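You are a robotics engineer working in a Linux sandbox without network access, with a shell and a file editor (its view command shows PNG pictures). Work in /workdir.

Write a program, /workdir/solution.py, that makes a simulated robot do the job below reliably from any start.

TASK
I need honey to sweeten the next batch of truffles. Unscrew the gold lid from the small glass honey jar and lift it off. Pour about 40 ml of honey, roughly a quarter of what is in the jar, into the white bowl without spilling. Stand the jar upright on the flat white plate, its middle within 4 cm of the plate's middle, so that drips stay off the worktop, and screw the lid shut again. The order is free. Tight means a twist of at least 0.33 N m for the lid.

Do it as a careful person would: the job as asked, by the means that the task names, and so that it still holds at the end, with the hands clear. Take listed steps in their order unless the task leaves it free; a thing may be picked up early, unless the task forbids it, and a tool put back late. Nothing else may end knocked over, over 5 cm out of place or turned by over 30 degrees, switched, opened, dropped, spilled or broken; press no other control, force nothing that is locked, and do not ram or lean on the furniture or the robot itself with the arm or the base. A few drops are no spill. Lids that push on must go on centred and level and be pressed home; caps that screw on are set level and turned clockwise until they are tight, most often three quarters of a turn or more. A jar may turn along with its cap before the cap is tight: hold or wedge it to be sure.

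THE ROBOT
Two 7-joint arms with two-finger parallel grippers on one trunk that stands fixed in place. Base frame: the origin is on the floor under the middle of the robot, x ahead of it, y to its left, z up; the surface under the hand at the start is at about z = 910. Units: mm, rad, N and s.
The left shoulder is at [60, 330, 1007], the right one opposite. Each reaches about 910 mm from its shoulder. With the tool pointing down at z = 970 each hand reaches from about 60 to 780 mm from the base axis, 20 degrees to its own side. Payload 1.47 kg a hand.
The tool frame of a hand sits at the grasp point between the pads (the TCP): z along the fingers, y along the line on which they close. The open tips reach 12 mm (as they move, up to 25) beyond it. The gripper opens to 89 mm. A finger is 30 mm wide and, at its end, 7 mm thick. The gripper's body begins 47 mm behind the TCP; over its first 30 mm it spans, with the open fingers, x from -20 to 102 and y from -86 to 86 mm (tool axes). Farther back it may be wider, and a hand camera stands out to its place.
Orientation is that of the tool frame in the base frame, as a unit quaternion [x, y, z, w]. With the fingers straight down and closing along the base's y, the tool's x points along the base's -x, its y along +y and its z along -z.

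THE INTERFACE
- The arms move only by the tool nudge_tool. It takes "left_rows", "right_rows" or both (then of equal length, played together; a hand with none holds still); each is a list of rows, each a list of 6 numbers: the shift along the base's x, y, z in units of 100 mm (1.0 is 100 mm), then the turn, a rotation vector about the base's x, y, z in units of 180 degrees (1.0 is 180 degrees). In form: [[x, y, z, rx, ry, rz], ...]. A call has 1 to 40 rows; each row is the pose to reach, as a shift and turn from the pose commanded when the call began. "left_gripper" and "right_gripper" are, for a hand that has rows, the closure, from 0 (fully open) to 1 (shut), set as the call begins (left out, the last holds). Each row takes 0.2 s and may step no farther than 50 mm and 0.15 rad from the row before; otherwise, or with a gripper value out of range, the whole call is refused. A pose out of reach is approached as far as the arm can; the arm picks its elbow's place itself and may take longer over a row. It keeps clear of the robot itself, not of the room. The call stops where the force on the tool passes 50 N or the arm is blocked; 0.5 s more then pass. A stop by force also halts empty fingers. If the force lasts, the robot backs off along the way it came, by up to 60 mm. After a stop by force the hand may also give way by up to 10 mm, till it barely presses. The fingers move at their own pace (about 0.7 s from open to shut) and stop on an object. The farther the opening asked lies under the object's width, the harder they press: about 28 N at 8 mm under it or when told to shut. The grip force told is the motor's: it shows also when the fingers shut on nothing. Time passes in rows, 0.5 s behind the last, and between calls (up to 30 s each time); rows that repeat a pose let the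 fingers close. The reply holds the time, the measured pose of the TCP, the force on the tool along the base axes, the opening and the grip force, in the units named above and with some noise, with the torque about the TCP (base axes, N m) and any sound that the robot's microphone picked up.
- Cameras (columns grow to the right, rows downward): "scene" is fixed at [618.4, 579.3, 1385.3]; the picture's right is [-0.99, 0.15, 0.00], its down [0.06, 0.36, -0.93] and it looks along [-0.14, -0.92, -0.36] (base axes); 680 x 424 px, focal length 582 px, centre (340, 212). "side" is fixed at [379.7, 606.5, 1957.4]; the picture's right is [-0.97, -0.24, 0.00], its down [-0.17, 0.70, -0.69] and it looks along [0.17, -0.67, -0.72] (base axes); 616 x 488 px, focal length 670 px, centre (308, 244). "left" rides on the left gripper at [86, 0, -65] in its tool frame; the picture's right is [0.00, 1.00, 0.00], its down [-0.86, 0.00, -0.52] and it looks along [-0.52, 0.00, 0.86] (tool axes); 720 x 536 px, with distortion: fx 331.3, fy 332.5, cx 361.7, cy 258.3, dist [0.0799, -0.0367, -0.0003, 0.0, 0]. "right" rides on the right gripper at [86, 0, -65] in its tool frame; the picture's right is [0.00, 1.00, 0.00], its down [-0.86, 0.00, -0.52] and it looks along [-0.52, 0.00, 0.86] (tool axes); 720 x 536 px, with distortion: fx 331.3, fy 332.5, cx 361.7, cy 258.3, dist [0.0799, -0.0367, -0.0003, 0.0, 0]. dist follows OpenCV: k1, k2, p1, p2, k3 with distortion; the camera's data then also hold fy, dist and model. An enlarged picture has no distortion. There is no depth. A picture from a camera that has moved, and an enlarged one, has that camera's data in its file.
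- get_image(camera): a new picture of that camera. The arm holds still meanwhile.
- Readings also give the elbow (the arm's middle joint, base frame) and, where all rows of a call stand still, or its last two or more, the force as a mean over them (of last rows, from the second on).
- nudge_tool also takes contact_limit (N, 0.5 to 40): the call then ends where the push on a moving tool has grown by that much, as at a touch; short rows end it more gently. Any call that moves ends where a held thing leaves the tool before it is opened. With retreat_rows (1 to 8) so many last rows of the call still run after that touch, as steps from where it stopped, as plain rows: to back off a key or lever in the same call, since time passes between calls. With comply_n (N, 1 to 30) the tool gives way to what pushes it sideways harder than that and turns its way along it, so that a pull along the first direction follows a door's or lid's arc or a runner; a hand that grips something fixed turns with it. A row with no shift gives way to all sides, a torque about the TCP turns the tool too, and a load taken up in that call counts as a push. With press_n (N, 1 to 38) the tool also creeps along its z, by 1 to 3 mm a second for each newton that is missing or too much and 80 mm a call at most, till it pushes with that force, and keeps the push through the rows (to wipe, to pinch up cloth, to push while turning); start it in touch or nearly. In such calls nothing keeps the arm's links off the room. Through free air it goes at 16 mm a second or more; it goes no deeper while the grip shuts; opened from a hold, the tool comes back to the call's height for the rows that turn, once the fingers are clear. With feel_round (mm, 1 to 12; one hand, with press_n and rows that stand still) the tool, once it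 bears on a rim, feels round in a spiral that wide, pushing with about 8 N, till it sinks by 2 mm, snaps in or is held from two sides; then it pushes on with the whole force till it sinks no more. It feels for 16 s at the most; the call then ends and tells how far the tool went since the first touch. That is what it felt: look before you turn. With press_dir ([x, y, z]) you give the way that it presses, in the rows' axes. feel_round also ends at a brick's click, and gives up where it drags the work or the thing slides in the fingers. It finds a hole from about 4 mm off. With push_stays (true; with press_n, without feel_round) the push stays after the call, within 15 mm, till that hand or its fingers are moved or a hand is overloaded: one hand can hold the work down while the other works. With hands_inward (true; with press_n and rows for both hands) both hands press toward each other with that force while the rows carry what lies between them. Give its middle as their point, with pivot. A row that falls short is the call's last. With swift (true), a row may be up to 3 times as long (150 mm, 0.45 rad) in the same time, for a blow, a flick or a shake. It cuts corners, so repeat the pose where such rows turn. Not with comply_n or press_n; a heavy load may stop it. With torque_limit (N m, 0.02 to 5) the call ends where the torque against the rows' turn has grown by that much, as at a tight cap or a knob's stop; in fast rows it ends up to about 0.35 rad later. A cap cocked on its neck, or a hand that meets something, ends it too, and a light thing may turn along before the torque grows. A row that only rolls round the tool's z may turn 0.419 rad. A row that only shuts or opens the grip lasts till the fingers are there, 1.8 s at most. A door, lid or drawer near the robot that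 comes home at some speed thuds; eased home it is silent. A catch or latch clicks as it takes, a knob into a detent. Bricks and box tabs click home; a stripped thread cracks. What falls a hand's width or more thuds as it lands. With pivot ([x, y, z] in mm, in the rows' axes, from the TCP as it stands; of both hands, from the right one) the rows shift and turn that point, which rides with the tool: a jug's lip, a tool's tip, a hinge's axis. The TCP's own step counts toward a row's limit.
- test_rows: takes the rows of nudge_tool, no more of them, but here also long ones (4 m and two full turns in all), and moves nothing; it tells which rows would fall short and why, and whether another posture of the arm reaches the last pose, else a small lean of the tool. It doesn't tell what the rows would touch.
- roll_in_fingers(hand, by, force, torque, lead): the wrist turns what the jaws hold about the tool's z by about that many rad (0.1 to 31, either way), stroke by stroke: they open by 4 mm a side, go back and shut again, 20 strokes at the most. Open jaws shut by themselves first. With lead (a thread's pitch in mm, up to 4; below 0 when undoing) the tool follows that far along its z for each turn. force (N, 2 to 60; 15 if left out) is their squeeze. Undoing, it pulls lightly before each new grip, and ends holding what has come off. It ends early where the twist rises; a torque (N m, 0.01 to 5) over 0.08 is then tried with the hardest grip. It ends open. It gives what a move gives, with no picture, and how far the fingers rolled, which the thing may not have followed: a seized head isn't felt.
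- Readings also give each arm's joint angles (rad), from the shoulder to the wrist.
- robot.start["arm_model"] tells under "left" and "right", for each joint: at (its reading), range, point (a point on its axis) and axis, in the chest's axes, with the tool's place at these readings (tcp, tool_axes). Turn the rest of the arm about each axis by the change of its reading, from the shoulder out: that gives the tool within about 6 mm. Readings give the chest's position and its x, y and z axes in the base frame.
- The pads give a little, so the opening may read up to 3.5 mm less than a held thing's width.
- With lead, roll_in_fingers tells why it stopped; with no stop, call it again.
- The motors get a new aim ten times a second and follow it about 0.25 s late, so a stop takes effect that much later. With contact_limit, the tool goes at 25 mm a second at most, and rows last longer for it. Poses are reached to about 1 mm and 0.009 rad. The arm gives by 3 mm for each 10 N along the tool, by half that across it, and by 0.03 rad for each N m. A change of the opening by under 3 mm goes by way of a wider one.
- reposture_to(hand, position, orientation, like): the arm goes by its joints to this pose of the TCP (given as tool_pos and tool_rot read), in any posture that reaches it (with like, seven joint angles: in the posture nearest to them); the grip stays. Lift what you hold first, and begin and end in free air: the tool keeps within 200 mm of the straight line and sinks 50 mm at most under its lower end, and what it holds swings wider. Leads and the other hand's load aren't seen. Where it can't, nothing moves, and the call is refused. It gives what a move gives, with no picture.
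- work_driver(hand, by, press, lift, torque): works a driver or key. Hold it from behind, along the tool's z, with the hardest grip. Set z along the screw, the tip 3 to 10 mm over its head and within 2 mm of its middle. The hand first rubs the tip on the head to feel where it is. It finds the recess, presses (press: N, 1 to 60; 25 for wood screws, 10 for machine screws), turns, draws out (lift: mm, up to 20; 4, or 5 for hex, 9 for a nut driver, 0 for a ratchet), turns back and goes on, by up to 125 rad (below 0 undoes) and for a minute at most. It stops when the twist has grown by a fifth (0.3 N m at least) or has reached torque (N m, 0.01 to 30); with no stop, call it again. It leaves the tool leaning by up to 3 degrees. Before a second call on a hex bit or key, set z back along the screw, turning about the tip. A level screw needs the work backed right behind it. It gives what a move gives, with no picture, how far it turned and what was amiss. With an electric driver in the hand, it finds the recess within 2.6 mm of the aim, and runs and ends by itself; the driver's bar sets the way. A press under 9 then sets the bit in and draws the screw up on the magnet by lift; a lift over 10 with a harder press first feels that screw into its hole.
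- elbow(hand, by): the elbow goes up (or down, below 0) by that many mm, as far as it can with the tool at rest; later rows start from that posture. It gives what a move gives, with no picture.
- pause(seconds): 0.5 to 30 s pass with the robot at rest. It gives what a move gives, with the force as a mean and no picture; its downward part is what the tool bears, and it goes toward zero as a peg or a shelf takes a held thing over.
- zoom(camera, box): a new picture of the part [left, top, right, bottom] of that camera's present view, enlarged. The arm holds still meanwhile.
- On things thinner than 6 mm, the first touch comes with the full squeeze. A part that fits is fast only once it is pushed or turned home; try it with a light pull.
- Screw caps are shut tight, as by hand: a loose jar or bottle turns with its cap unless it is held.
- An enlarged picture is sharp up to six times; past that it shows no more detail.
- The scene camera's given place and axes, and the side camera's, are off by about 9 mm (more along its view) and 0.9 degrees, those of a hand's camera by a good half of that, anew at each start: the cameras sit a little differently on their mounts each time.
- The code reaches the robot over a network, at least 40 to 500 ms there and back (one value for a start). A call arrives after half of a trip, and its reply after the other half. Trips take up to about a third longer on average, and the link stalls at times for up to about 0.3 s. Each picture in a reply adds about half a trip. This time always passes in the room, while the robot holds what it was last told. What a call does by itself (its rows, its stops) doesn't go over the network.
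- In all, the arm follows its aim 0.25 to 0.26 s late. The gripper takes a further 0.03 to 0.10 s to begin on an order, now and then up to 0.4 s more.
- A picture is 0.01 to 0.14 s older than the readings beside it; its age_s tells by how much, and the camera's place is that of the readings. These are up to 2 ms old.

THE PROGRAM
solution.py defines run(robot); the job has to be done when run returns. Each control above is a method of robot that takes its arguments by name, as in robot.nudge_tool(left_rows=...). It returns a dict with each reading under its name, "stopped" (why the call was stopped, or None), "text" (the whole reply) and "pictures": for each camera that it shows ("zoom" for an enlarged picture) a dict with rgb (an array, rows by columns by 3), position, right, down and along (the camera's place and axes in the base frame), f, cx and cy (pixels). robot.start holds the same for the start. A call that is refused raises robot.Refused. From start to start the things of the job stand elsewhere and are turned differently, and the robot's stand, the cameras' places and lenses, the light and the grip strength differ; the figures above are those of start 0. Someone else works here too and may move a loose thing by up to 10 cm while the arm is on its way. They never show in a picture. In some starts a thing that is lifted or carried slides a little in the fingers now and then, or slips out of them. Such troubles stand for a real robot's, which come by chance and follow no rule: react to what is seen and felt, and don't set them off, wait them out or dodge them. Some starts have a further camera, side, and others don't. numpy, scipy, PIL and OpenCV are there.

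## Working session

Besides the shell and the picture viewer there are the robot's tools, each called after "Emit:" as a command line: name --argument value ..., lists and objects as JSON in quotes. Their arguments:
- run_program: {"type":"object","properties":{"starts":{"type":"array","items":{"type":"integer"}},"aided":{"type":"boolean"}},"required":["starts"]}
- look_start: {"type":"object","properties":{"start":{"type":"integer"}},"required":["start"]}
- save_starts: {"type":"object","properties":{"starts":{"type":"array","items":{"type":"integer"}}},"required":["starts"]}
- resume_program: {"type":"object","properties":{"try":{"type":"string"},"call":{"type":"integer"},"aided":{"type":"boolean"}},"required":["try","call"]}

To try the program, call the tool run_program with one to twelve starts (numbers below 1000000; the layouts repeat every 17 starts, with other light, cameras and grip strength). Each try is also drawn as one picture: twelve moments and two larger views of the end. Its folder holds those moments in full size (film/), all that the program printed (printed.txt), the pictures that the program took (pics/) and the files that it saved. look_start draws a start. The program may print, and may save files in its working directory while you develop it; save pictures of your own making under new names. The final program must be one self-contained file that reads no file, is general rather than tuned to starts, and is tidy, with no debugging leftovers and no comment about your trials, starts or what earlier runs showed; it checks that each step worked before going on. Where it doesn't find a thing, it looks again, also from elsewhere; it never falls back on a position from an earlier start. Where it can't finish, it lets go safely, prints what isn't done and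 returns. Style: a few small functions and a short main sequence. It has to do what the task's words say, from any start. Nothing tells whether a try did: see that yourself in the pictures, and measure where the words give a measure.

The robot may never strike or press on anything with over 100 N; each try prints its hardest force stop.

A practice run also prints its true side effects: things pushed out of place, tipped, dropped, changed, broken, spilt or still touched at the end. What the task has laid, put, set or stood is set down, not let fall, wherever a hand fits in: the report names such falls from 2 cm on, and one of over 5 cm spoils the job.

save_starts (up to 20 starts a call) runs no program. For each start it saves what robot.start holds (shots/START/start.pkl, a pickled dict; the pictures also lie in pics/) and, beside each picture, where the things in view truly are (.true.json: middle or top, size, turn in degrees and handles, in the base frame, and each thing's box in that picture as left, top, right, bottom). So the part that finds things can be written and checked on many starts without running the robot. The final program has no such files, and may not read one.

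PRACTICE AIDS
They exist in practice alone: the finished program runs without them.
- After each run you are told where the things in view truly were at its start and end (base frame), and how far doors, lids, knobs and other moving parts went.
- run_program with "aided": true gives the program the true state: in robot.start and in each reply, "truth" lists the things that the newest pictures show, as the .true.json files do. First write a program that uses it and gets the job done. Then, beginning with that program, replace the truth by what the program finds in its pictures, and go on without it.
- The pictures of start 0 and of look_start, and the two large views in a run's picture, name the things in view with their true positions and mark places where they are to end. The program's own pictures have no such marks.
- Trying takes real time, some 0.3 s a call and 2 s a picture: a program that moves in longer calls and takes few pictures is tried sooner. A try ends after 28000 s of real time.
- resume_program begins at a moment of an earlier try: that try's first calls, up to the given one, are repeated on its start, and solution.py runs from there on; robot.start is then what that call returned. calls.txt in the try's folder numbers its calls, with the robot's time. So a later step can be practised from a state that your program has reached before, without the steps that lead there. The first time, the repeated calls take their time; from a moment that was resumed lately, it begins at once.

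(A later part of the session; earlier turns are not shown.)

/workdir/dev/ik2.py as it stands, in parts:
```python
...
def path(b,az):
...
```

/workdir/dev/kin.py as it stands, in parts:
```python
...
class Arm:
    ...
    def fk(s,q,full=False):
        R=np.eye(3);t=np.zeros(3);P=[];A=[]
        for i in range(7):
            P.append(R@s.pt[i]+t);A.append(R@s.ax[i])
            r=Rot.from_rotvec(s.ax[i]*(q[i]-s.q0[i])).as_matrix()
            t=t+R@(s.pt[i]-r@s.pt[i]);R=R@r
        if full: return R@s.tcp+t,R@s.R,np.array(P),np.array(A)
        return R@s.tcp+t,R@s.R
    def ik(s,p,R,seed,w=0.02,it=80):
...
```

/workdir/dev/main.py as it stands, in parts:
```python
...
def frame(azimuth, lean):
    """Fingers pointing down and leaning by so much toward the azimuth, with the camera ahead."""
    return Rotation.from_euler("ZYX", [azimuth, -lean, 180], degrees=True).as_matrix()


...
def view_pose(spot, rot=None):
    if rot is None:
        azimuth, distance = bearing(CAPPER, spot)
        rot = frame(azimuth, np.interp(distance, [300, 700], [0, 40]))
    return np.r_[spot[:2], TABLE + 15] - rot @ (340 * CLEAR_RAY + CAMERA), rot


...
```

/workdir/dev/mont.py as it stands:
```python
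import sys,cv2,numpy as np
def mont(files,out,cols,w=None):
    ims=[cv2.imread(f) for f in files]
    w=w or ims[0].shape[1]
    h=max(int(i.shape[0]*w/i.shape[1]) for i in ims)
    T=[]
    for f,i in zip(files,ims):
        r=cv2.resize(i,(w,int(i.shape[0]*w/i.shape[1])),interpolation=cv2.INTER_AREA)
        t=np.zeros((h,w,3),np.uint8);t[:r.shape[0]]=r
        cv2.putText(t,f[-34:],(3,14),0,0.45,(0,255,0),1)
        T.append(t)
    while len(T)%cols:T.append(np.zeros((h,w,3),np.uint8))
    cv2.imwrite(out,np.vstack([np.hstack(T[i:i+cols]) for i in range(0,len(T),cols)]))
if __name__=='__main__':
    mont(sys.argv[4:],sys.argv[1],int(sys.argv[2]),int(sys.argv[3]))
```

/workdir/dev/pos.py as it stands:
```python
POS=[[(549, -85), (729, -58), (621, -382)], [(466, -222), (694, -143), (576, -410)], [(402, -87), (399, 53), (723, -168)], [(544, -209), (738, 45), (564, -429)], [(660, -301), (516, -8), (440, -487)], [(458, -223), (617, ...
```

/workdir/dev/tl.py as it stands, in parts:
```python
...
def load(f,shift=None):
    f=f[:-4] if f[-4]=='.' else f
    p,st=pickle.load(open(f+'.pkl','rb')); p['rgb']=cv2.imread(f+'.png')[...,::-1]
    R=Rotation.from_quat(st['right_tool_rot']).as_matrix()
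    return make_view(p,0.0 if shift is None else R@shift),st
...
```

View /workdir/runs/026_start46/film/05_77s.png

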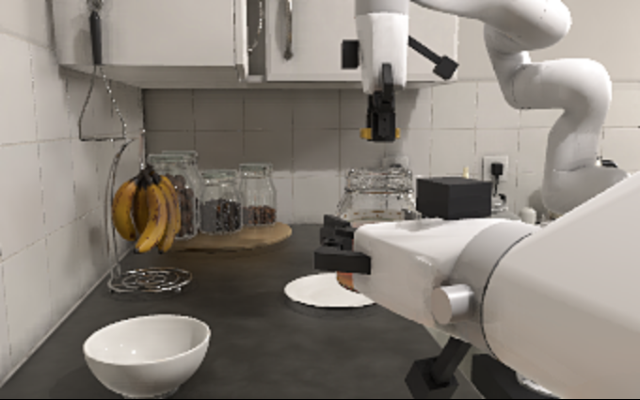

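```bash
cd /workdir; cat dev/pos.py; cat dev/kin.py; grep -l "leant" runs/*/log.txt; ls shots/12 shots/12/pics; cat shots/12/pics/*scene*.true.json | head -c 3000
```

```text
POS=[[(549, -85), (729, -58), (621, -382)], [(466, -222), (694, -143), (576, -410)], [(402, -87), (399, 53), (723, -168)], [(544, -209), (738, 45), (564, -429)], [(660, -301), (516, -8), (440, -487)], [(458, -223), (617, -114), (540, -480)], [(532, -170), (552, 23), (612, -373)], [(335, -434), (626, -335), (440, -592)], [(678, -222), (669, -22), (444, -423)], [(703, -160), (524, -163), (495, -429)], [(622, -242), (480, -29), (588, -415)], [(730, -232), (594, -33), (540, -483)], [(447, -173), (754, -77), (469, -379)], [(647, -144), (486, 33), (536, -353)], [(443, -270), (578, -52), (540, -458)], [(725, -85), (477, -50), (583, -388)], [(690, -237), (682, -45), (445, -353)]]
import numpy as np, pickle
from scipy.spatial.transform import Rotation as Rot
from scipy.optimize import least_squares
S=pickle.load(open('/workdir/shots/0/start.pkl','rb'))
class Arm:
    def __init__(s,hand,st=S):
        m=st['arm_model'][hand]; s.q0=np.array(m['at']); s.lim=np.array(m['range'])
        s.pt=np.array(m['point'])+st['chest position']; s.ax=np.array(m['axis']); s.ax/=np.linalg.norm(s.ax,axis=1)[:,None]
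        s.tcp=np.array(m['tcp'])+st['chest position']; s.R=Rot.from_matrix(np.array(m['tool_axes']).T).as_matrix()
    def fk(s,q,full=False):
        R=np.eye(3);t=np.zeros(3);P=[];A=[]
        for i in range(7):
            P.append(R@s.pt[i]+t);A.append(R@s.ax[i])
            r=Rot.from_rotvec(s.ax[i]*(q[i]-s.q0[i])).as_matrix()
            t=t+R@(s.pt[i]-r@s.pt[i]);R=R@r
        if full: return R@s.tcp+t,R@s.R,np.array(P),np.array(A)
        return R@s.tcp+t,R@s.R
    def ik(s,p,R,seed,w=0.02,it=80):
        q=np.array(seed,float)
        for k in range(it):
            pp,RR,P,A=s.fk(q,True)
            e=np.r_[(p-pp)/300,Rot.from_matrix(R@RR.T).as_rotvec()]
            if np.abs(e).max()<2e-4: break
            J=np.vstack([np.cross(A,pp-P).T/300,A.T])
            d=J.T@np.linalg.solve(J@J.T+1e-3*np.eye(6),e)
            d*=min(1,0.3/np.abs(d).max())
            q=np.clip(q+d,s.lim[:,0]+.02,s.lim[:,1]-.02)
        return q,np.abs(e).max()
def side(az,tilt=0,up=False):
    z=np.array([np.cos(az)*np.cos(tilt),np.sin(az)*np.cos(tilt),-np.sin(tilt)])
    y=np.array([-np.sin(az),np.cos(az),0])*(-1 if up else 1)
    return np.c_[np.cross(y,z),y,z]
if __name__=='__main__':
    np.set_printoptions(precision=2,suppress=True,linewidth=200)
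    L=Arm('left');rng=np.random.default_rng(0)
    print(side(0))
    for p in ([450,-50,1110],[480,-100,1110]):
      for az in (-30,-45,-60,-75,-90):
        sols=[]
        for k in range(30):
            seed=np.r_[rng.uniform(0,1.2),rng.uniform(-.5,.8),rng.uniform(-.5,.5),rng.uniform(.5,1.5),rng.uniform(-3,3),rng.uniform(-1.5,2),rng.uniform(-3,3)]
            q,e=L.ik(np.array(p,float),side(np.radians(az)),seed)
            if e<1e-3: sols.append(q)
        print(p,az,len(sols))
        for q in sols[:5]:
            _,_,P,_=L.fk(q,True);print('   ',q,P[3].round(),P[4].round())
runs/020_start29/log.txt
runs/026_start46/log.txt
shots/12:
pics
start.pkl

shots/12/pics:
000_left.json
000_left.png
000_left.true.json
000_right.json
000_right.png
000_right.true.json
000_scene.json
000_scene.png
000_scene.true.json
000_side.json
000_side.png
000_side.true.json
{"time_s": 0.0, "things": [{"name": "honey jar", "centre": [447.0, -173.0, 958.0], "size": [70.0, 70.0, 96.0], "yaw": 10.0, "tilt": 0, "foot_top_z": [910.0, 1006.0], "box": [366, 286, 414, 347]}, {"name": "cereal bowl", "centre": [754.0, -77.0, 944.0], "size": [150.0, 148.0, 68.0], "yaw": -14.0, "tilt": 0, "foot_top_z": [910.0, 978.0], "box": [111, 325, 247, 421]}, {"name": "side plate", "top": [469.0, -379.0, 916.0], "size": [117.0, 117.0], "yaw": -81.0}, {"name": "lid", "centre": [447.0, -173.0, 1002.0], "size": [60.0, 59.0, 14.0], "yaw": 10.0, "tilt": 0, "foot_top_z": [995.0, 1009.0], "box": [371, 270, 411, 291]}, {"name": "side plate", "centre": [469.0, -379.0, 920.0], "size": [200.0, 197.0, 20.0], "yaw": -81.0, "tilt": 0, "foot_top_z": [910.0, 930.0], "box": [279, 268, 372, 307]}, {"name": "food processor dial", "centre": [98.0, -529.0, 981.0], "handles": [[98.0, -521.0, 981.0]], "moves": "turns", "axis": [0.0,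 -1.0, -0.07], "pivot": [98.0, -536.0, 980.0], "now": 0.0, "shut_open": [0.0, 60.0], "box": [456, 219, 472, 236]}]}
```

```bash
cd /workdir; grep -B3 -A3 "leant" runs/020_start29/log.txt | cut -c1-220 | head -40; python dev/mont.py /tmp/m.png 2 800 shots/12/pics/000_scene.png shots/12/pics/000_side.png shots/12/pics/000_right.png shots/12/pics/000_left.png; cat shots/12/pics/000_scene.json; cat shots/12/pics/000_side.json
```

```text
[30] t77.0 nudge_tool {'right_rows': 15}
      L p[519.0, 148.4, 1134.0] F[-0.2, -0.3, -3.6] T[-0.02, -0.01, -0.01] w68.4 g28.6 q[ 0.1 -0.1 -0.2  2.3  1.6  1.4  1. ]
      R p[677.6, -202.5, 1144.3] F[-0.8, 0.2, -0.7] T[0.0, 0.01, -0.02] w59.3 g27.6 q[-0.2  0.4  0.2  1.2  0.6  1.4 -1.5]
      the right wrist leant on something, up to 45 N
      hardest press of base, trunk or arm so far: 31 N
      stops so far: 1
      stopped in row 15 (right hand): the arm was blocked; the commanded pose is now the measured one
--
[32] t82.0 nudge_tool {'left_rows': 13}
      L p[731.0, -85.8, 1121.4] F[0.1, -0.9, -4.4] T[-0.03, 0.01, 0.01] w68.4 g27.6 q[0.4 0.6 0.  1.4 2.1 0.7 0.9]
      R p[678.1, -202.5, 1144.2] F[0.0, -0.3, 0.1] T[-0.02, 0.01, -0.02] w59.3 g28.4 q[-0.2  0.4  0.2  1.2  0.6  1.4 -1.5]
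      the right wrist leant on something, up to 14 N
      hardest press of base, trunk or arm so far: 31 N
      stops so far: 1
[33] tNone get_image {'camera': 'left'} honey jar [730.0, -85.0, 1126.0] tilt 0 yaw 20.0; cereal bowl [754.0, -77.0, 944.0] tilt 0 yaw -14.0; lid [680.0, -196.0, 1136.0] tilt 40 yaw -106.0;
[34] t85.6 nudge_tool {'left_rows': 6}
      L p[711.1, -101.5, 1104.1] F[-0.5, -0.9, -4.1] T[0.03, -0.03, -0.01] w68.4 g27.8 q[0.4 0.6 0.1 1.5 2.1 0.7 1.4]
      R p[678.1, -202.5, 1144.2] F[0.3, 0.5, 0.3] T[-0.01, 0.02, 0.01] w59.3 g27.8 q[-0.2  0.4  0.2  1.2  0.6  1.4 -1.5]
      the right wrist leant on something, up to 9 N
      hardest press of base, trunk or arm so far: 31 N
      stops so far: 1
[35] t87.5 nudge_tool {'left_rows': 5}
      L p[700.5, -104.3, 1083.5] F[-0.4, 0.2, -4.0] T[0.01, 0.01, 0.02] w68.4 g28.1 q[0.3 0.5 0.2 1.5 2.2 0.7 1.7]
      R p[678.1, -202.5, 1144.2] F[-0.3, 0.0, -1.0] T[0.0, 0.02, 0.02] w59.3 g27.8 q[-0.2  0.4  0.2  1.2  0.6  1.4 -1.5]
      the right wrist leant on something, up to 9 N
      hardest press of base, trunk or arm so far: 31 N
      stops so far: 1
[36] tNone get_image {'camera': 'right'} honey jar [704.0, -101.0, 1087.0] tilt 55 yaw 13.0; cereal bowl [754.0, -77.0, 944.0] tilt 0 yaw -14.0; lid [680.0, -196.0, 1136.0] tilt 40 yaw -106.0;
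--
[37] t119.2 pause {'seconds': 30}
      L p[700.6, -104.0, 1083.7] F[0.01, 0.03, -3.98] T[0.05, -0.02, 0.01] w68.4 g27.8 q[0.3 0.5 0.2 1.5 2.1 0.7 1.7]
      R p[678.0, -202.5, 1144.2] F[-0.01, -0.05, -0.12] T[-0.02, -0.02, 0.03] w59.3 g27.6 q[-0.2  0.4  0.2  1.2  0.6  1.4 -1.5]
      the right wrist leant on something, up to 8 N
      hardest press of base, trunk or arm so far: 31 N
      stops so far: 1
[38] tNone get_image {'camera': 'right'} honey jar [704.0, -101.0, 1087.0] tilt 55 yaw 13.0; cereal bowl [754.0, -77.0, 944.0] tilt 0 yaw -14.0; lid [680.0, -196.0, 1136.0] tilt 40 yaw -106.0;
--
[39] t121.8 nudge_tool {'left_rows': 4}
      L p[701.4, -103.1, 1079.9] F[-0.1, 0.2, -2.8] T[0.0, -0.06, 0.02] w68.4 g27.8 q[0.3 0.6 0.2 1.5 2.2 0.7 1.9]
      R p[678.0, -202.5, 1144.2] F[-0.2, -1.0, -0.4] T[-0.03, -0.03, 0.04] w59.3 g27.7 q[-0.2  0.4  0.2  1.2  0.6  1.4 -1.5]
{"position": [778.8, 533.1, 1267.3], "right": [-0.9427, 0.3337, 0.0], "down": [0.0668, 0.1888, -0.9797], "along": [-0.327, -0.9236, -0.2003], "f": 547.2, "cx": 340.0, "cy": 212.0, "age_s": 0.099}{"position": [746.5, 959.4, 2113.6], "right": [-0.9777, 0.2102, 0.0], "down": [0.1391, 0.6472, -0.7495], "along": [-0.1575, -0.7328, -0.662], "f": 670.4, "cx": 308.0, "cy": 244.0, "age_s": 0.114}
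```

View /tmp/m.png

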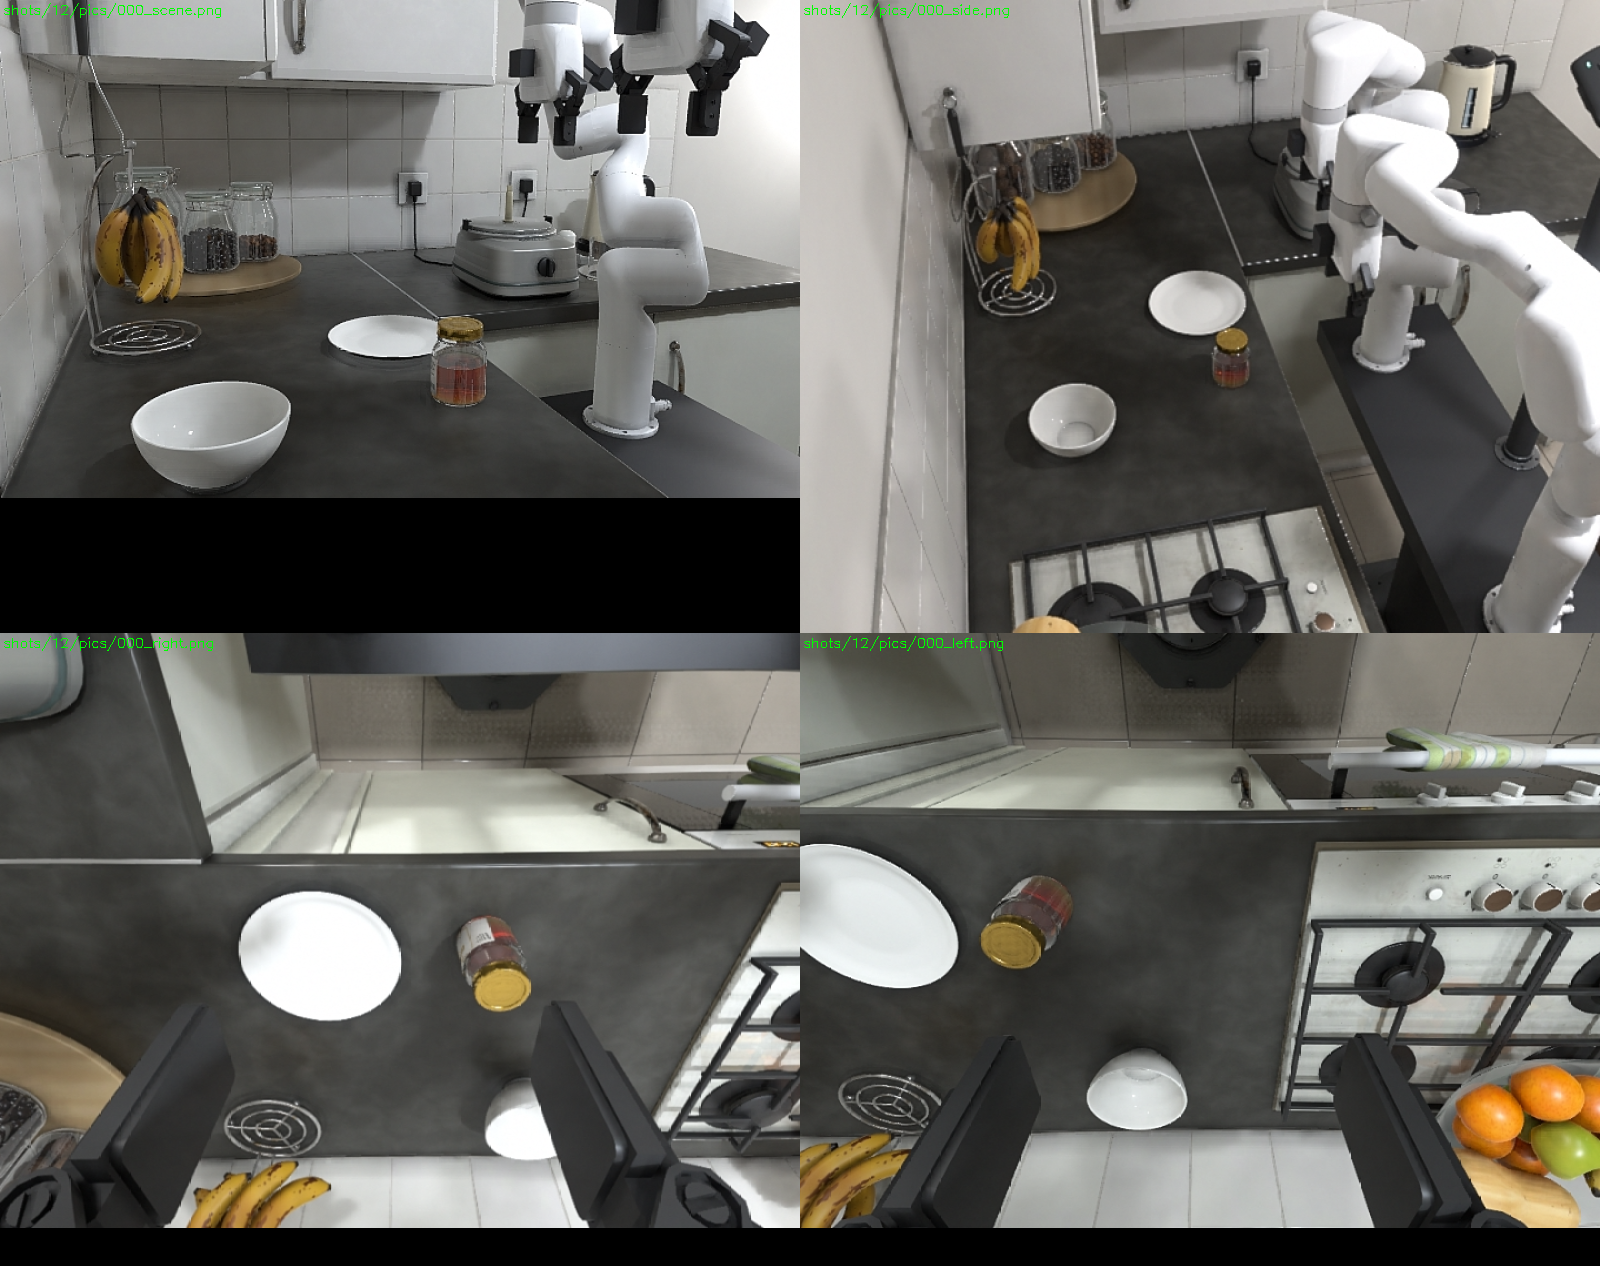

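```bash
cd /workdir; cat > /tmp/tri.py <<'E'
import numpy as np, json, sys
sys.path.insert(0,'dev')
from kin import *
np.set_printoptions(precision=1,suppress=True)
def ray(f,u,v):
    c=json.load(open(f)); d=np.array(c['along'])+np.array(c['right'])*(u-c['cx'])/c['f']+np.array(c['down'])*(v-c['cy'])/c['f']
    return np.array(c['position']),d/np.linalg.norm(d)
def tri(*rs):
    A=sum(np.eye(3)-np.outer(d,d) for p,d in rs);b=sum((np.eye(3)-np.outer(d,d))@p for p,d in rs)
    x=np.linalg.solve(A,b);return x,[np.linalg.norm(np.cross(x-p,d)) for p,d in rs]
s,t='shots/12/pics/000_scene.json','shots/12/pics/000_side.json'
print(tri(ray(s,234,52.7),ray(t,229.5,96)))
print(tri(ray(s,26/1.176,54/1.176),ray(t,(914-800)/1.2987,150/1.2987)))
R=Arm('right')
for q in ([0.1,0.4,-0.2,1.2,0.7,1.6,-1.7],[ 0.1,0.4,-0.2,1.2,0.8,1.4,-1.5],[-0.2,0.4,0.2,1.2,0.6,1.4,-1.5]):
    p,Rm,P,A=R.fk(np.array(q),True);print(p,P[3:],A[4:])
E
python /tmp/tri.py; python - <<'E'
from PIL import Image
a=Image.open('/workdir/shots/12/pics/000_scene.png').crop((0,0,340,120)).resize((1360,480),Image.LANCZOS)
b=Image.open('/workdir/shots/12/pics/000_side.png').crop((0,0,340,160)).resize((1360,640),Image.LANCZOS)
m=Image.new('RGB',(1360,1120));m.paste(a,(0,0));m.paste(b,(0,480));m.save('/tmp/m.png')
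E
```

```text
(array([ 630. , -431.3, 1346.1]), [np.float64(2.6362579136231177), np.float64(2.6362579136232003)])
(array([ 945. , -413.8, 1345.4]), [np.float64(4.632209362997531), np.float64(4.632209362997661)])
[ 641.6 -208.8 1122.8] [[ 221.6 -324.3 1256.9]
 [ 564.9 -347.9 1326.6]
 [ 564.9 -347.9 1326.6]
 [ 641.  -296.4 1244.3]] [[ 1.  -0.1 -0. ]
 [ 0.1  0.8  0.6]
 [ 0.   0.6 -0.8]]
[ 690.7 -205.9 1151.2] [[ 221.6 -324.3 1256.9]
 [ 564.9 -347.9 1326.6]
 [ 564.9 -347.9 1326.6]
 [ 659.3 -301.2 1262.5]] [[ 1.  -0.1 -0. ]
 [ 0.1  0.7  0.7]
 [ 0.2  0.6 -0.7]]
[ 679.1 -219.7 1144.6] [[ 220.2 -351.9 1256.9]
 [ 564.2 -362.5 1326.6]
 [ 564.2 -362.5 1326.6]
 [ 654.9 -312.  1260.1]] [[ 1.  -0.  -0. ]
 [ 0.   0.8  0.6]
 [ 0.2  0.6 -0.8]]
```

View /tmp/m.png

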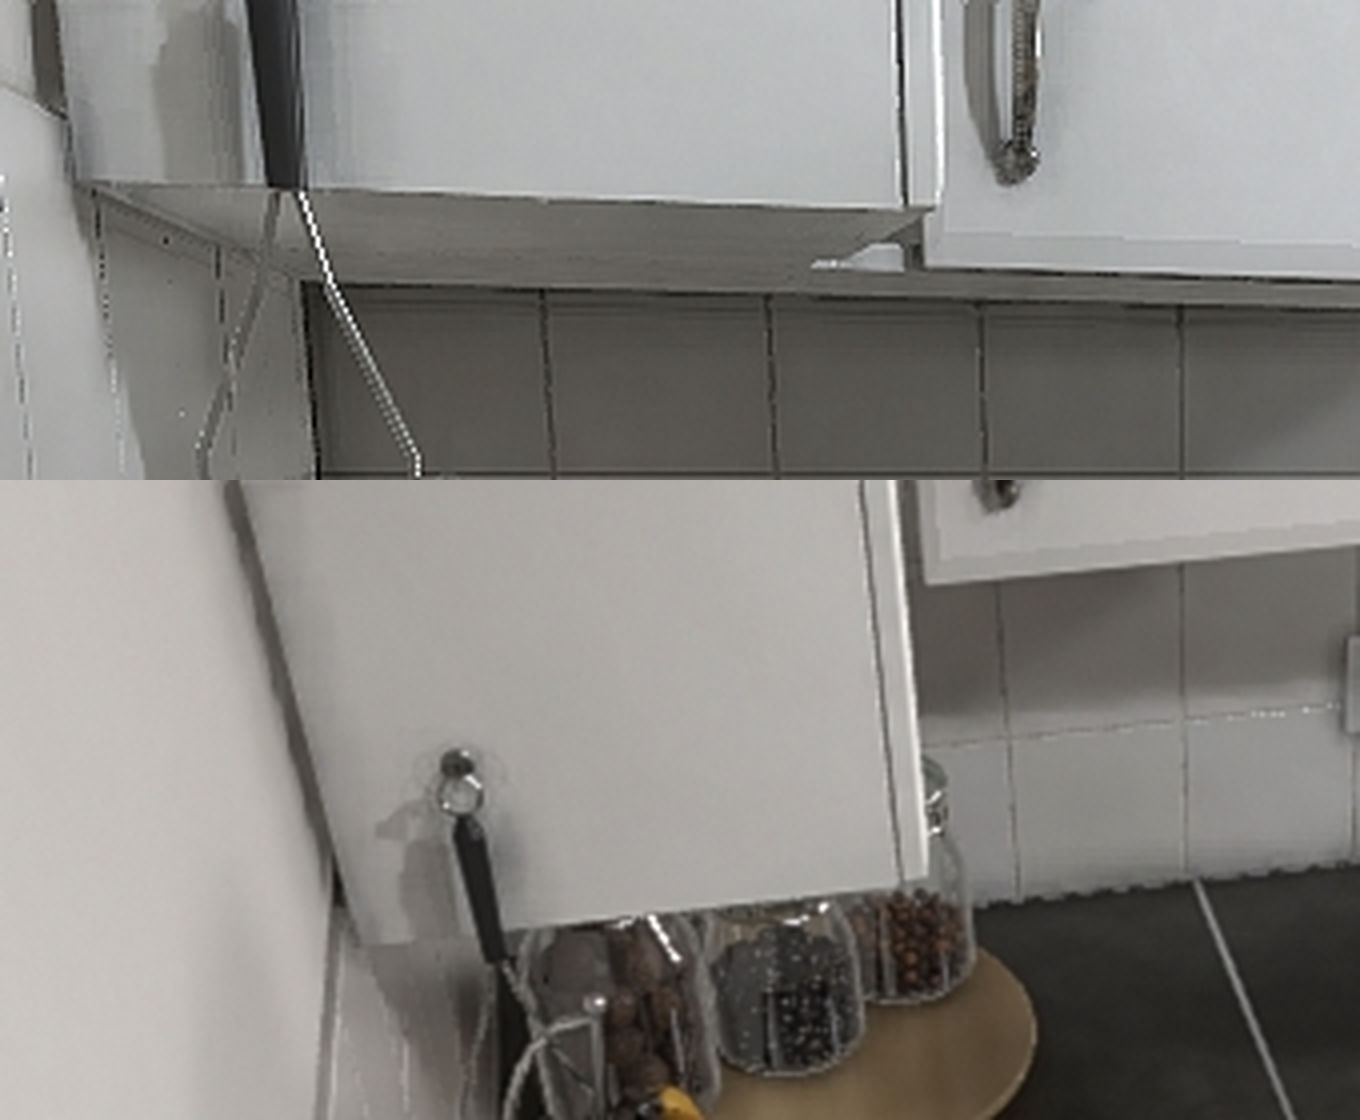

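```bash
cd /workdir; python - <<'E'
import json,glob
for n in range(17):
    d={}
    for f in glob.glob(f'shots/{n}/pics/*.true.json'):
        for t in json.load(open(f))['things']:
            d[t['name']]=t.get('centre') or t.get('top')
    print(n,{k:v for k,v in d.items() if k not in('honey jar','lid','cereal bowl')})
E
```

```text
0 {'side plate': [621.0, -382.0, 920.0], 'food processor dial': [148.0, -529.0, 981.0]}
1 {'side plate': [576.0, -410.0, 916.0], 'food processor dial': [148.0, -529.0, 981.0]}
2 {'side plate': [723.0, -168.0, 916.0], 'spark button': [435.0, 299.0, 920.0], 'small burner cap': [565.0, 294.0, 938.0], 'front right hob knob': [437.0, 363.0, 927.0], 'back right hob knob': [437.0, 419.0, 927.0], 'pan support': [665.0, 302.0, 934.0]}
3 {'side plate': [564.0, -429.0, 916.0], 'food processor dial': [148.0, -529.0, 981.0], 'spark button': [485.0, 299.0, 920.0], 'small burner cap': [615.0, 294.0, 938.0], 'front right hob knob': [487.0, 363.0, 927.0]}
4 {'side plate': [440.0, -487.0, 920.0], 'food processor dial': [48.0, -529.0, 981.0], 'spark button': [385.0, 299.0, 920.0]}
5 {'side plate': [540.0, -480.0, 920.0], 'food processor dial': [148.0, -529.0, 981.0], 'drive spindle': [148.0, -694.0, 1077.0], 'food processor base': [148.0, -666.0, 982.0]}
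6 {'side plate': [612.0, -373.0, 916.0], 'food processor dial': [148.0, -529.0, 981.0]}
7 {'side plate': [440.0, -592.0, 920.0], 'spark button': [385.0, 199.0, 920.0], 'small burner cap': [515.0, 194.0, 938.0], 'front right hob knob': [387.0, 263.0, 927.0], 'food processor dial': [48.0, -629.0, 981.0], 'back right hob knob': [387.0, 319.0, 927.0]}
8 {'side plate': [444.0, -423.0, 920.0], 'spark button': [435.0, 299.0, 920.0], 'food processor dial': [98.0, -529.0, 981.0], 'small burner cap': [565.0, 294.0, 938.0]}
9 {'side plate': [495.0, -429.0, 920.0], 'food processor dial': [148.0, -529.0, 981.0], 'spark button': [485.0, 299.0, 920.0], 'small burner cap': [615.0, 294.0, 938.0]}
10 {'side plate': [588.0, -415.0, 916.0], 'food processor dial': [148.0, -529.0, 981.0], 'spark button': [485.0, 299.0, 920.0], 'small burner cap': [615.0, 294.0, 938.0], 'front right hob knob': [487.0, 363.0, 927.0]}
11 {'side plate': [540.0, -483.0, 916.0]}
12 {'side plate': [469.0, -379.0, 920.0], 'food processor dial': [98.0, -529.0, 981.0]}
13 {'side plate': [536.0, -353.0, 920.0], 'spark button': [435.0, 299.0, 920.0], 'small burner cap': [565.0, 294.0, 938.0], 'front right hob knob': [437.0, 363.0, 927.0], 'back right hob knob': [437.0, 419.0, 927.0], 'pan support': [665.0, 302.0, 934.0], 'food processor dial': [98.0, -529.0, 981.0]}
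14 {'side plate': [540.0, -458.0, 916.0], 'food processor dial': [148.0, -529.0, 981.0], 'spark button': [485.0, 299.0, 920.0]}
15 {'side plate': [583.0, -388.0, 916.0], 'spark button': [485.0, 299.0, 920.0]}
16 {'side plate': [445.0, -353.0, 920.0], 'food processor dial': [98.0, -529.0, 981.0], 'small burner cap': [565.0, 294.0, 938.0], 'spark button': [435.0, 299.0, 920.0]}
```

```bash
cd /workdir; cat dev/ik6.py | head -60; cat dev/r3.py
```

```text
import sys; sys.path.insert(0,'dev')
from kin import *
import main as M
np.set_printoptions(precision=1,suppress=True,linewidth=200)
Rr=Arm('right'); print(Rr.lim.T)
for b in (-20,10,35):
  for z in (955,1015,1060):
    out=[]
    for d in range(250,800,25):
        p=np.r_[M.SHOULDER['right']+d*np.array([np.cos(np.radians(b)),np.sin(np.radians(b))]),z]
        q,e=Rr.ik(p,M.frame(b,0),[0.1,-0.1,0.1,1.8,0,1.2,0],it=200)
        out.append(d if e<2e-3 else 0)
    print(b,z,out)

def run(robot):
    rig = Rig.__new__(Rig); rig.robot = _Proxy(robot); rig.robot._last = robot.start; rig.state = robot.start
    rig.camera_shift = {CAPPER: np.zeros(3), HOLDER: np.zeros(3)}; rig.come_off = None; rig.work = None
    rig.seen = dict(lid=np.array([600., -140, 1009]), bowl=None, plate=None)
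    rig.release(CAPPER)
    stand_up(rig, *find_fallen(rig))
    log('found', find(rig, LID))
```

```bash
cd /workdir; cat > dev/ik7.py <<'E'
import sys; sys.path.insert(0,'dev')
from kin import *
import main as M
from pos import POS
from scipy.spatial.transform import Slerp
np.set_printoptions(precision=1,suppress=True,linewidth=200)
Rr=Arm('right')
CAB={0:680,1:680,2:630,3:680,4:580,5:680,6:680,7:580,8:630,9:680,10:680,11:680,12:630,13:630,14:680,15:680,16:630}
def boxd(p,n):
    y=-525 if n==7 else -425
    d=np.maximum(0,[CAB[n]-p[0],p[1]-y,1346-p[2]]);return np.linalg.norm(d)
def clear(q,n):
    p,R,P,A=Rr.fk(q,True)
    pts=[(p-R[:,2]*s,42) for s in (200,250,280)]+[(P[4],62)]+[(P[4]+(P[3]+[0,0,77]-P[4])*s,50) for s in (.2,.4)]
    return min(boxd(a,n)-r for a,r in pts)
def path(q,p0,R0,p1,R1,n):
    tw=Rot.from_matrix(R1@R0.T).as_rotvec();worst=0;c=999
    for s in np.linspace(0,1,15)[1:]:
        q,e=Rr.ik(p0+s*(p1-p0),Rot.from_rotvec(tw*s).as_matrix()@R0,q,it=100);worst=max(worst,e);c=min(c,clear(q,n))
    return q,worst,c
class G: pass
for az,lean in ((72,42),(72,55),(65,55)):
  print(az,lean)
  for n,(jar,bowl,plate) in enumerate(POS):
    w=np.array([440,-180,1171.]) 
    p0,R0=w+[0,0,63],M.UPRIGHT
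    q,e=Rr.ik(p0,R0,[0.4,-0.1,0,1.4,0,1.9,0.],it=200)
    W=M.frame(az,lean)
    p1,_=M.view_pose(np.array([min(bowl[0],560),bowl[1]]),W);p2,_=M.view_pose(np.array(bowl),W)
    if lean==42: p1=p2
    q,e1,c1=path(q,p0,R0,p1,W,n);q,e2,c2=path(q,p1,W,p2,W,n)
    P=Rr.fk(q,True)[2]
    print(n,bowl,p2.round(),q,'%.3f %.3f'%(e1,e2),round(c1),round(c2),P[3].round(),P[4].round())
E
python dev/ik7.py
```

```text
72 42
0 (729, -58) [ 675. -224. 1122.] [ 0.1  0.3 -0.2  1.4  0.8  1.3 -1.5] 0.000 0.000 27 27 [ 203. -326. 1268.] [ 551. -361. 1303.]
1 (694, -143) [ 640. -309. 1122.] [ 0.1  0.3 -0.4  1.5  0.8  1.5 -1.7] 0.000 0.000 57 57 [ 183. -338. 1278.] [ 518. -438. 1310.]
2 (399, 53) [ 345. -113. 1122.] [ 0.7 -0.9 -0.2  2.5  0.4  0.9 -0.9] 0.000 0.000 274 326 [ -76. -460. 1238.] [ 226. -284. 1275.]
3 (738, 45) [ 684. -121. 1122.] [ 0.2  0.4 -0.1  1.3  0.8  1.2 -1.3] 0.000 0.000 96 96 [ 211. -305. 1262.] [ 559. -267. 1294.]
4 (516, -8) [ 462. -174. 1122.] [ 0.6 -0.5 -0.4  2.2  0.5  1.  -1.3] 0.000 0.000 149 149 [  -6. -401. 1289.] [ 337. -324. 1291.]
5 (617, -114) [ 563. -280. 1122.] [ 0.4 -0.1 -0.5  1.8  0.7  1.3 -1.6] 0.000 0.000 131 131 [  96. -346. 1302.] [ 440. -411. 1308.]
6 (552, 23) [ 498. -143. 1122.] [ 0.6 -0.3 -0.4  2.1  0.6  1.  -1.3] 0.000 0.000 220 220 [  31. -371. 1300.] [ 373. -292. 1292.]
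7 (626, -335) [ 572. -501. 1122.] [-0.1  0.4 -0.7  1.3  0.9  1.9 -2. ] 0.000 0.000 26 26 [ 208. -381. 1260.] [ 461. -616. 1326.]
8 (669, -22) [ 615. -188. 1122.] [ 0.3  0.1 -0.3  1.7  0.8  1.2 -1.5] 0.000 0.000 53 53 [ 139. -323. 1294.] [ 490. -326. 1302.]
9 (524, -163) [ 470. -329. 1122.] [ 0.5 -0.4 -0.7  2.1  0.5  1.3 -1.5] 0.000 0.000 220 220 [   1. -403. 1289.] [ 346. -464. 1304.]
10 (480, -29) [ 426. -195. 1122.] [ 0.6 -0.6 -0.4  2.3  0.4  1.1 -1.2] 0.000 0.000 274 274 [ -41. -427. 1270.] [ 301. -349. 1288.]
11 (594, -33) [ 540. -199. 1122.] [ 0.5 -0.2 -0.4  2.   0.7  1.2 -1.5] 0.000 0.000 162 162 [  64. -352. 1304.] [ 415. -339. 1300.]
12 (754, -77) [ 700. -243. 1122.] [ 0.   0.4 -0.2  1.2  0.8  1.4 -1.5] 0.000 0.000 -26 -26 [ 231. -334. 1250.] [ 576. -380. 1302.]
13 (486, 33) [ 432. -133. 1122.] [ 0.6 -0.6 -0.3  2.3  0.5  1.  -1.1] 0.000 0.000 238 238 [ -21. -413. 1281.] [ 308. -291. 1285.]
14 (578, -52) [ 524. -218. 1122.] [ 0.5 -0.2 -0.5  2.   0.6  1.2 -1.5] 0.000 0.000 174 174 [  48. -364. 1303.] [ 399. -358. 1300.]
15 (477, -50) [ 423. -216. 1122.] [ 0.6 -0.7 -0.5  2.3  0.4  1.1 -1.2] 0.000 0.000 273 273 [ -47. -431. 1266.] [ 298. -368. 1289.]
16 (682, -45) [ 628. -211. 1122.] [ 0.2  0.1 -0.3  1.6  0.8  1.3 -1.5] 0.000 0.000 29 29 [ 154. -324. 1289.] [ 504. -347. 1303.]
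72 55
0 (729, -58) [ 663. -262. 1078.] [ 0.6  0.5 -1.   1.6  1.3  1.6 -1.9] 0.000 0.000 234 97 [ 212. -284. 1259.] [ 536. -419. 1239.]
1 (694, -143) [ 628. -347. 1078.] [ 0.5  0.5 -1.1  1.6  1.3  1.7 -2. ] 0.000 0.000 228 121 [ 217. -300. 1258.] [ 505. -501. 1245.]
2 (399, 53) [ 333. -151. 1078.] [ 0.7 -1.1 -0.5  2.8  0.4  0.8 -1.1] 0.000 0.000 273 346 [-108. -510. 1175.] [ 200. -341. 1191.]
3 (738, 45) [ 672. -159. 1078.] [ 0.7  0.4 -0.8  1.6  1.3  1.3 -1.8] 0.000 0.000 241 100 [ 195. -273. 1266.] [ 541. -320. 1232.]
4 (516, -8) [ 450. -212. 1078.] [ 0.7 -0.7 -0.7  2.5  0.6  0.9 -1.5] 0.000 0.000 178 186 [ -26. -454. 1264.] [ 314. -383. 1216.]
5 (617, -114) [ 551. -318. 1078.] [ 0.8 -0.1 -1.2  2.   0.9  1.4 -1.9] 0.000 0.000 229 185 [  98. -360. 1301.] [ 424. -474. 1240.]
6 (552, 23) [ 486. -181. 1078.] [ 0.8 -0.5 -0.7  2.4  0.8  0.9 -1.6] 0.000 0.000 245 245 [  14. -418. 1288.] [ 351. -348. 1222.]
7 (626, -335) [ 560. -539. 1078.] [-0.1  0.7 -1.   1.3  1.3  2.1 -2.2] 0.000 0.000 129 99 [ 253. -396. 1224.] [ 446. -688. 1255.]
8 (669, -22) [ 603. -226. 1078.] [ 0.8  0.1 -1.   1.9  1.1  1.3 -1.8] 0.000 0.000 189 103 [ 135. -316. 1295.] [ 474. -384. 1237.]
9 (524, -163) [ 458. -367. 1078.] [ 0.7 -0.6 -1.1  2.2  0.5  1.2 -1.7] 0.000 0.000 249 270 [ -13. -448. 1270.] [ 326. -529. 1230.]
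10 (480, -29) [ 414. -233. 1078.] [ 0.7 -0.8 -0.7  2.6  0.5  0.9 -1.4] 0.000 0.000 293 310 [ -66. -477. 1233.] [ 278. -408. 1211.]
11 (594, -33) [ 528. -237. 1078.] [ 0.8 -0.3 -0.9  2.2  0.8  1.1 -1.7] 0.000 0.000 235 206 [  52. -394. 1298.] [ 396. -399. 1230.]
12 (754, -77) [ 688. -281. 1078.] [ 0.5  0.6 -1.   1.5  1.4  1.6 -1.9] 0.000 0.000 185 66 [ 243. -288. 1238.] [ 560. -439. 1238.]
13 (486, 33) [ 420. -171. 1078.] [ 0.8 -0.8 -0.6  2.6  0.6  0.8 -1.4] 0.000 0.000 257 261 [ -42. -472. 1248.] [ 284. -348. 1208.]
14 (578, -52) [ 512. -256. 1078.] [ 0.7 -0.4 -0.9  2.2  0.8  1.1 -1.7] 0.000 0.000 234 220 [  35. -406. 1294.] [ 380. -418. 1230.]
15 (477, -50) [ 411. -254. 1078.] [ 0.7 -0.9 -0.7  2.5  0.4  1.  -1.4] 0.000 0.000 291 313 [ -72. -478. 1229.] [ 275. -428. 1212.]
16 (682, -45) [ 616. -249. 1078.] [ 0.7  0.2 -1.   1.8  1.2  1.4 -1.9] 0.000 0.000 187 95 [ 157. -302. 1287.] [ 489. -406. 1239.]
65 55
0 (729, -58) [ 638. -252. 1078.] [ 0.9  0.3 -1.3  1.8  1.3  1.4 -1.8] 0.000 0.000 267 133 [ 167. -268. 1278.] [ 492. -394. 1237.]
1 (694, -143) [ 603. -337. 1078.] [ 1.5 -0.3 -1.7  1.9  0.7  1.1 -1.7] 0.000 0.000 254 162 [ 107. -439. 1280.] [ 451. -485. 1226.]
2 (399, 53) [ 308. -141. 1078.] [ 0.7 -1.3 -0.3  2.9  0.3  0.7 -0.8] 0.000 0.000 276 396 [-134. -515. 1136.] [ 159. -327. 1178.]
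3 (738, 45) [ 647. -149. 1078.] [ 1.   0.2 -1.   1.8  1.3  1.1 -1.7] 0.000 0.000 290 139 [ 150. -275. 1285.] [ 496. -295. 1229.]
4 (516, -8) [ 425. -202. 1078.] [ 0.7 -0.8 -0.6  2.6  0.5  0.7 -1.3] 0.000 0.000 215 232 [ -62. -480. 1234.] [ 269. -366. 1202.]
5 (617, -114) [ 526. -308. 1078.] [ 0.9 -0.5 -1.1  2.2  0.6  1.  -1.6] 0.000 0.000 258 228 [  27. -443. 1280.] [ 373. -457. 1223.]
6 (552, 23) [ 461. -171. 1078.] [ 0.8 -0.7 -0.6  2.5  0.7  0.6 -1.4] 0.000 0.000 291 294 [ -19. -455. 1266.] [ 305. -331. 1208.]
7 (626, -335) [ 535. -529. 1078.] [ 1.4 -0.5 -1.9  1.7  0.5  1.4 -1.8] 0.000 0.000 154 136 [  80. -501. 1250.] [ 386. -674. 1231.]
8 (669, -22) [ 578. -216. 1078.] [ 1.1 -0.2 -1.1  2.1  0.9  0.9 -1.7] 0.000 0.000 228 141 [  83. -386. 1298.] [ 426. -364. 1225.]
9 (524, -163) [ 433. -357. 1078.] [ 0.6 -0.8 -0.9  2.4  0.4  1.1 -1.5] 0.000 0.000 271 309 [ -71. -473. 1233.] [ 278. -511. 1215.]
10 (480, -29) [ 389. -223. 1078.] [ 0.6 -1.  -0.6  2.7  0.4  0.8 -1.2] 0.000 0.000 302 353 [-104. -491. 1197.] [ 233. -391. 1197.]
11 (594, -33) [ 503. -227. 1078.] [ 0.8 -0.5 -0.8  2.4  0.7  0.8 -1.5] 0.000 0.000 272 249 [   8. -444. 1277.] [ 348. -381. 1216.]
12 (754, -77) [ 663. -271. 1078.] [ 2.  -0.4 -2.   1.8  0.6  0.9 -1.5] 0.000 0.000 217 83 [ 161. -440. 1265.] [ 509. -424. 1218.]
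13 (486, 33) [ 395. -161. 1078.] [ 0.8 -0.9 -0.5  2.7  0.5  0.6 -1.1] 0.000 0.000 270 311 [ -72. -491. 1219.] [ 240. -332. 1194.]
14 (578, -52) [ 487. -246. 1078.] [ 0.8 -0.6 -0.8  2.4  0.6  0.8 -1.5] 0.000 0.000 268 263 [ -11. -451. 1269.] [ 332. -400. 1215.]
15 (477, -50) [ 386. -244. 1078.] [ 0.6 -1.  -0.7  2.7  0.3  0.8 -1.2] 0.000 0.000 302 353 [-112. -489. 1191.] [ 230. -411. 1198.]
16 (682, -45) [ 591. -239. 1078.] [ 1.2 -0.1 -1.2  2.   1.   1.  -1.7] 0.000 0.000 224 131 [  97. -371. 1300.] [ 440. -385. 1229.]
```

```bash
cd /workdir; for d in runs/026_start* runs/025_start*; do grep -B1 "STEP open_jar done" $d/log.txt | head -1 | sed 's/F\[.*q/q/'; done; cat > dev/ik8.py <<'E'
exec(open('dev/ik7.py').read().split("class G")[0])
def wp(b): return M.view_pose(np.array(b,float),M.frame(72,np.interp(b[0],[540,640],[42,55])))
for n,(jar,bowl,plate) in enumerate(POS):
  if bowl[0]<590: continue
  for d in ((0,0),(70,-70),(100,0),(0,-100)):
    out=[]
    for w in ((440,-180),(540,-280),(420,-60)):
      for q7 in (-2.7,-1,1):
        p0,R0=np.r_[w,1234.],M.UPRIGHT
        q,e=Rr.ik(p0,R0,[0.4,-0.1,0,1.4,0,1.9,0.],it=200); q[6]=q7; p0,R0=Rr.fk(q)
        p2,W=wp(np.array(bowl)+d)
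        q,e1,c1=path(q,p0,R0,p2,W,n); out.append(round(c1) if e1<.01 else None)
    print(n,bowl,d,out)
E
python dev/ik8.py
```

```text
      R p[423.2, -297.5, 1236.7] q[ 0.4 -0.2 -0.3  1.5 -0.1  1.9 -2.7]
      R p[540.4, -240.5, 1235.8] q[ 0.1  0.3  0.1  0.9 -0.   2.  -2.7]
      R p[541.8, -299.8, 1237.3] q[ 0.   0.2  0.   0.9  0.   2.  -2.6]
      R p[518.5, -202.6, 1235.5] q[ 0.2  0.2  0.1  1.  -0.   1.9 -2.6]
      R p[539.2, -241.6, 1236.9] q[ 0.1  0.3  0.1  0.9 -0.   2.  -2.7]
      R p[439.2, -180.7, 1234.7] q[ 0.4 -0.1 -0.   1.4  0.   1.9 -2.7]
      R p[502.3, -139.0, 1234.6] q[ 0.3  0.2  0.2  0.9 -0.1  2.  -2.6]
      R p[440.7, -261.3, 1235.6] q[ 0.4 -0.2 -0.2  1.4 -0.   1.9 -2.7]
      R p[437.9, -263.2, 1234.2] q[ 0.6 -0.2 -0.3  1.4 -0.1  1.9 -2.8]
      R p[499.5, -160.3, 1235.9] q[ 0.3  0.2  0.1  1.  -0.   1.9 -2.7]
      R p[462.0, -221.2, 1236.8] q[ 0.3 -0.  -0.   1.3 -0.   1.9 -2.6]
      R p[517.3, -201.5, 1235.4] q[ 0.2  0.2  0.2  1.  -0.   2.  -2.6]
      R p[521.1, -200.2, 1233.9] q[ 0.2  0.2  0.1  1.  -0.   2.  -2.6]
      R p[495.2, -123.5, 1238.0] q[ 0.2  0.2  0.3  0.9 -0.1  2.  -2.6]
      R p[418.2, -161.5, 1237.3] q[ 0.5 -0.1 -0.1  1.4 -0.   1.9 -2.8]
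      R p[523.5, -179.9, 1236.0] q[ 0.2  0.3  0.2  0.9 -0.   2.  -2.7]
0 (729, -58) (0, 0) [45, 82, 97, 22, 68, 97, 49, 80, 97]
0 (729, -58) (70, -70) [-3, 31, 58, -23, 18, 57, -4, 30, 56]
0 (729, -58) (100, 0) [-21, 11, 44, -42, -1, 40, -5, 14, 41]
0 (729, -58) (0, -100) [45, 82, 97, 22, 68, 97, 44, 80, 97]
1 (694, -143) (0, 0) [70, 109, 121, 42, 88, 121, 68, 108, 121]
1 (694, -143) (70, -70) [21, 56, 78, 0, 43, 77, 19, 55, 77]
1 (694, -143) (100, 0) [1, 35, 61, -20, 21, 60, 0, 33, 59]
1 (694, -143) (0, -100) [70, 109, 121, 42, 87, 121, 68, 108, 121]
3 (738, 45) (0, 0) [64, 93, 100, 35, 78, 100, 79, 95, 100]
3 (738, 45) (70, -70) [-2, 28, 54, -26, 12, 52, 13, 31, 52]
3 (738, 45) (100, 0) [31, 47, 64, 7, 28, 56, 52, 59, 67]
3 (738, 45) (0, -100) [39, 75, 91, 16, 62, 91, 43, 74, 91]
5 (617, -114) (0, 0) [119, 161, 170, 78, 129, 166, 121, 160, 170]
5 (617, -114) (70, -70) [75, 115, 127, 45, 91, 127, 72, 113, 127]
5 (617, -114) (100, 0) [54, 91, 105, 29, 76, 105, 52, 90, 105]
5 (617, -114) (0, -100) [118, 160, 170, 75, 121, 161, 117, 160, 170]
7 (626, -335) (0, 0) [13, 59, 86, -24, 26, 76, 11, 58, 86]
7 (626, -335) (70, -70) [None, None, None, None, None, None, None, None, None]
7 (626, -335) (100, 0) [-42, -7, 36, -42, -27, 29, -42, -8, 33]
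7 (626, -335) (0, -100) [13, 59, 86, -28, 20, 68, 11, 58, 86]
8 (669, -22) (0, 0) [42, 83, 103, 11, 64, 103, 53, 84, 103]
8 (669, -22) (70, -70) [-9, 29, 61, -34, 13, 59, -9, 27, 59]
8 (669, -22) (100, 0) [-12, 15, 46, -32, -4, 41, 11, 24, 47]
8 (669, -22) (0, -100) [36, 81, 103, 4, 56, 103, 36, 79, 103]
11 (594, -33) (0, 0) [143, 177, 179, 100, 152, 171, 150, 177, 179]
11 (594, -33) (70, -70) [90, 133, 145, 57, 108, 145, 89, 132, 145]
11 (594, -33) (100, 0) [71, 109, 121, 44, 95, 121, 78, 109, 121]
11 (594, -33) (0, -100) [132, 171, 179, 88, 137, 166, 135, 172, 179]
12 (754, -77) (0, 0) [-18, 18, 54, -42, 3, 50, -13, 17, 51]
12 (754, -77) (70, -70) [-42, -26, 17, -42, -37, 10, -41, -27, 13]
12 (754, -77) (100, 0) [-36, -35, 2, None, -42, -5, -17, -11, 2]
12 (754, -77) (0, -100) [-18, 18, 54, -42, 3, 50, -21, 17, 51]
16 (682, -45) (0, 0) [30, 71, 95, 0, 54, 95, 38, 72, 95]
16 (682, -45) (70, -70) [-17, 20, 55, -42, 4, 51, -16, 18, 52]
16 (682, -45) (100, 0) [-24, 1, 37, -42, -17, 34, 1, 10, 35]
16 (682, -45) (0, -100) [28, 71, 95, -2, 47, 95, 25, 69, 95]
```

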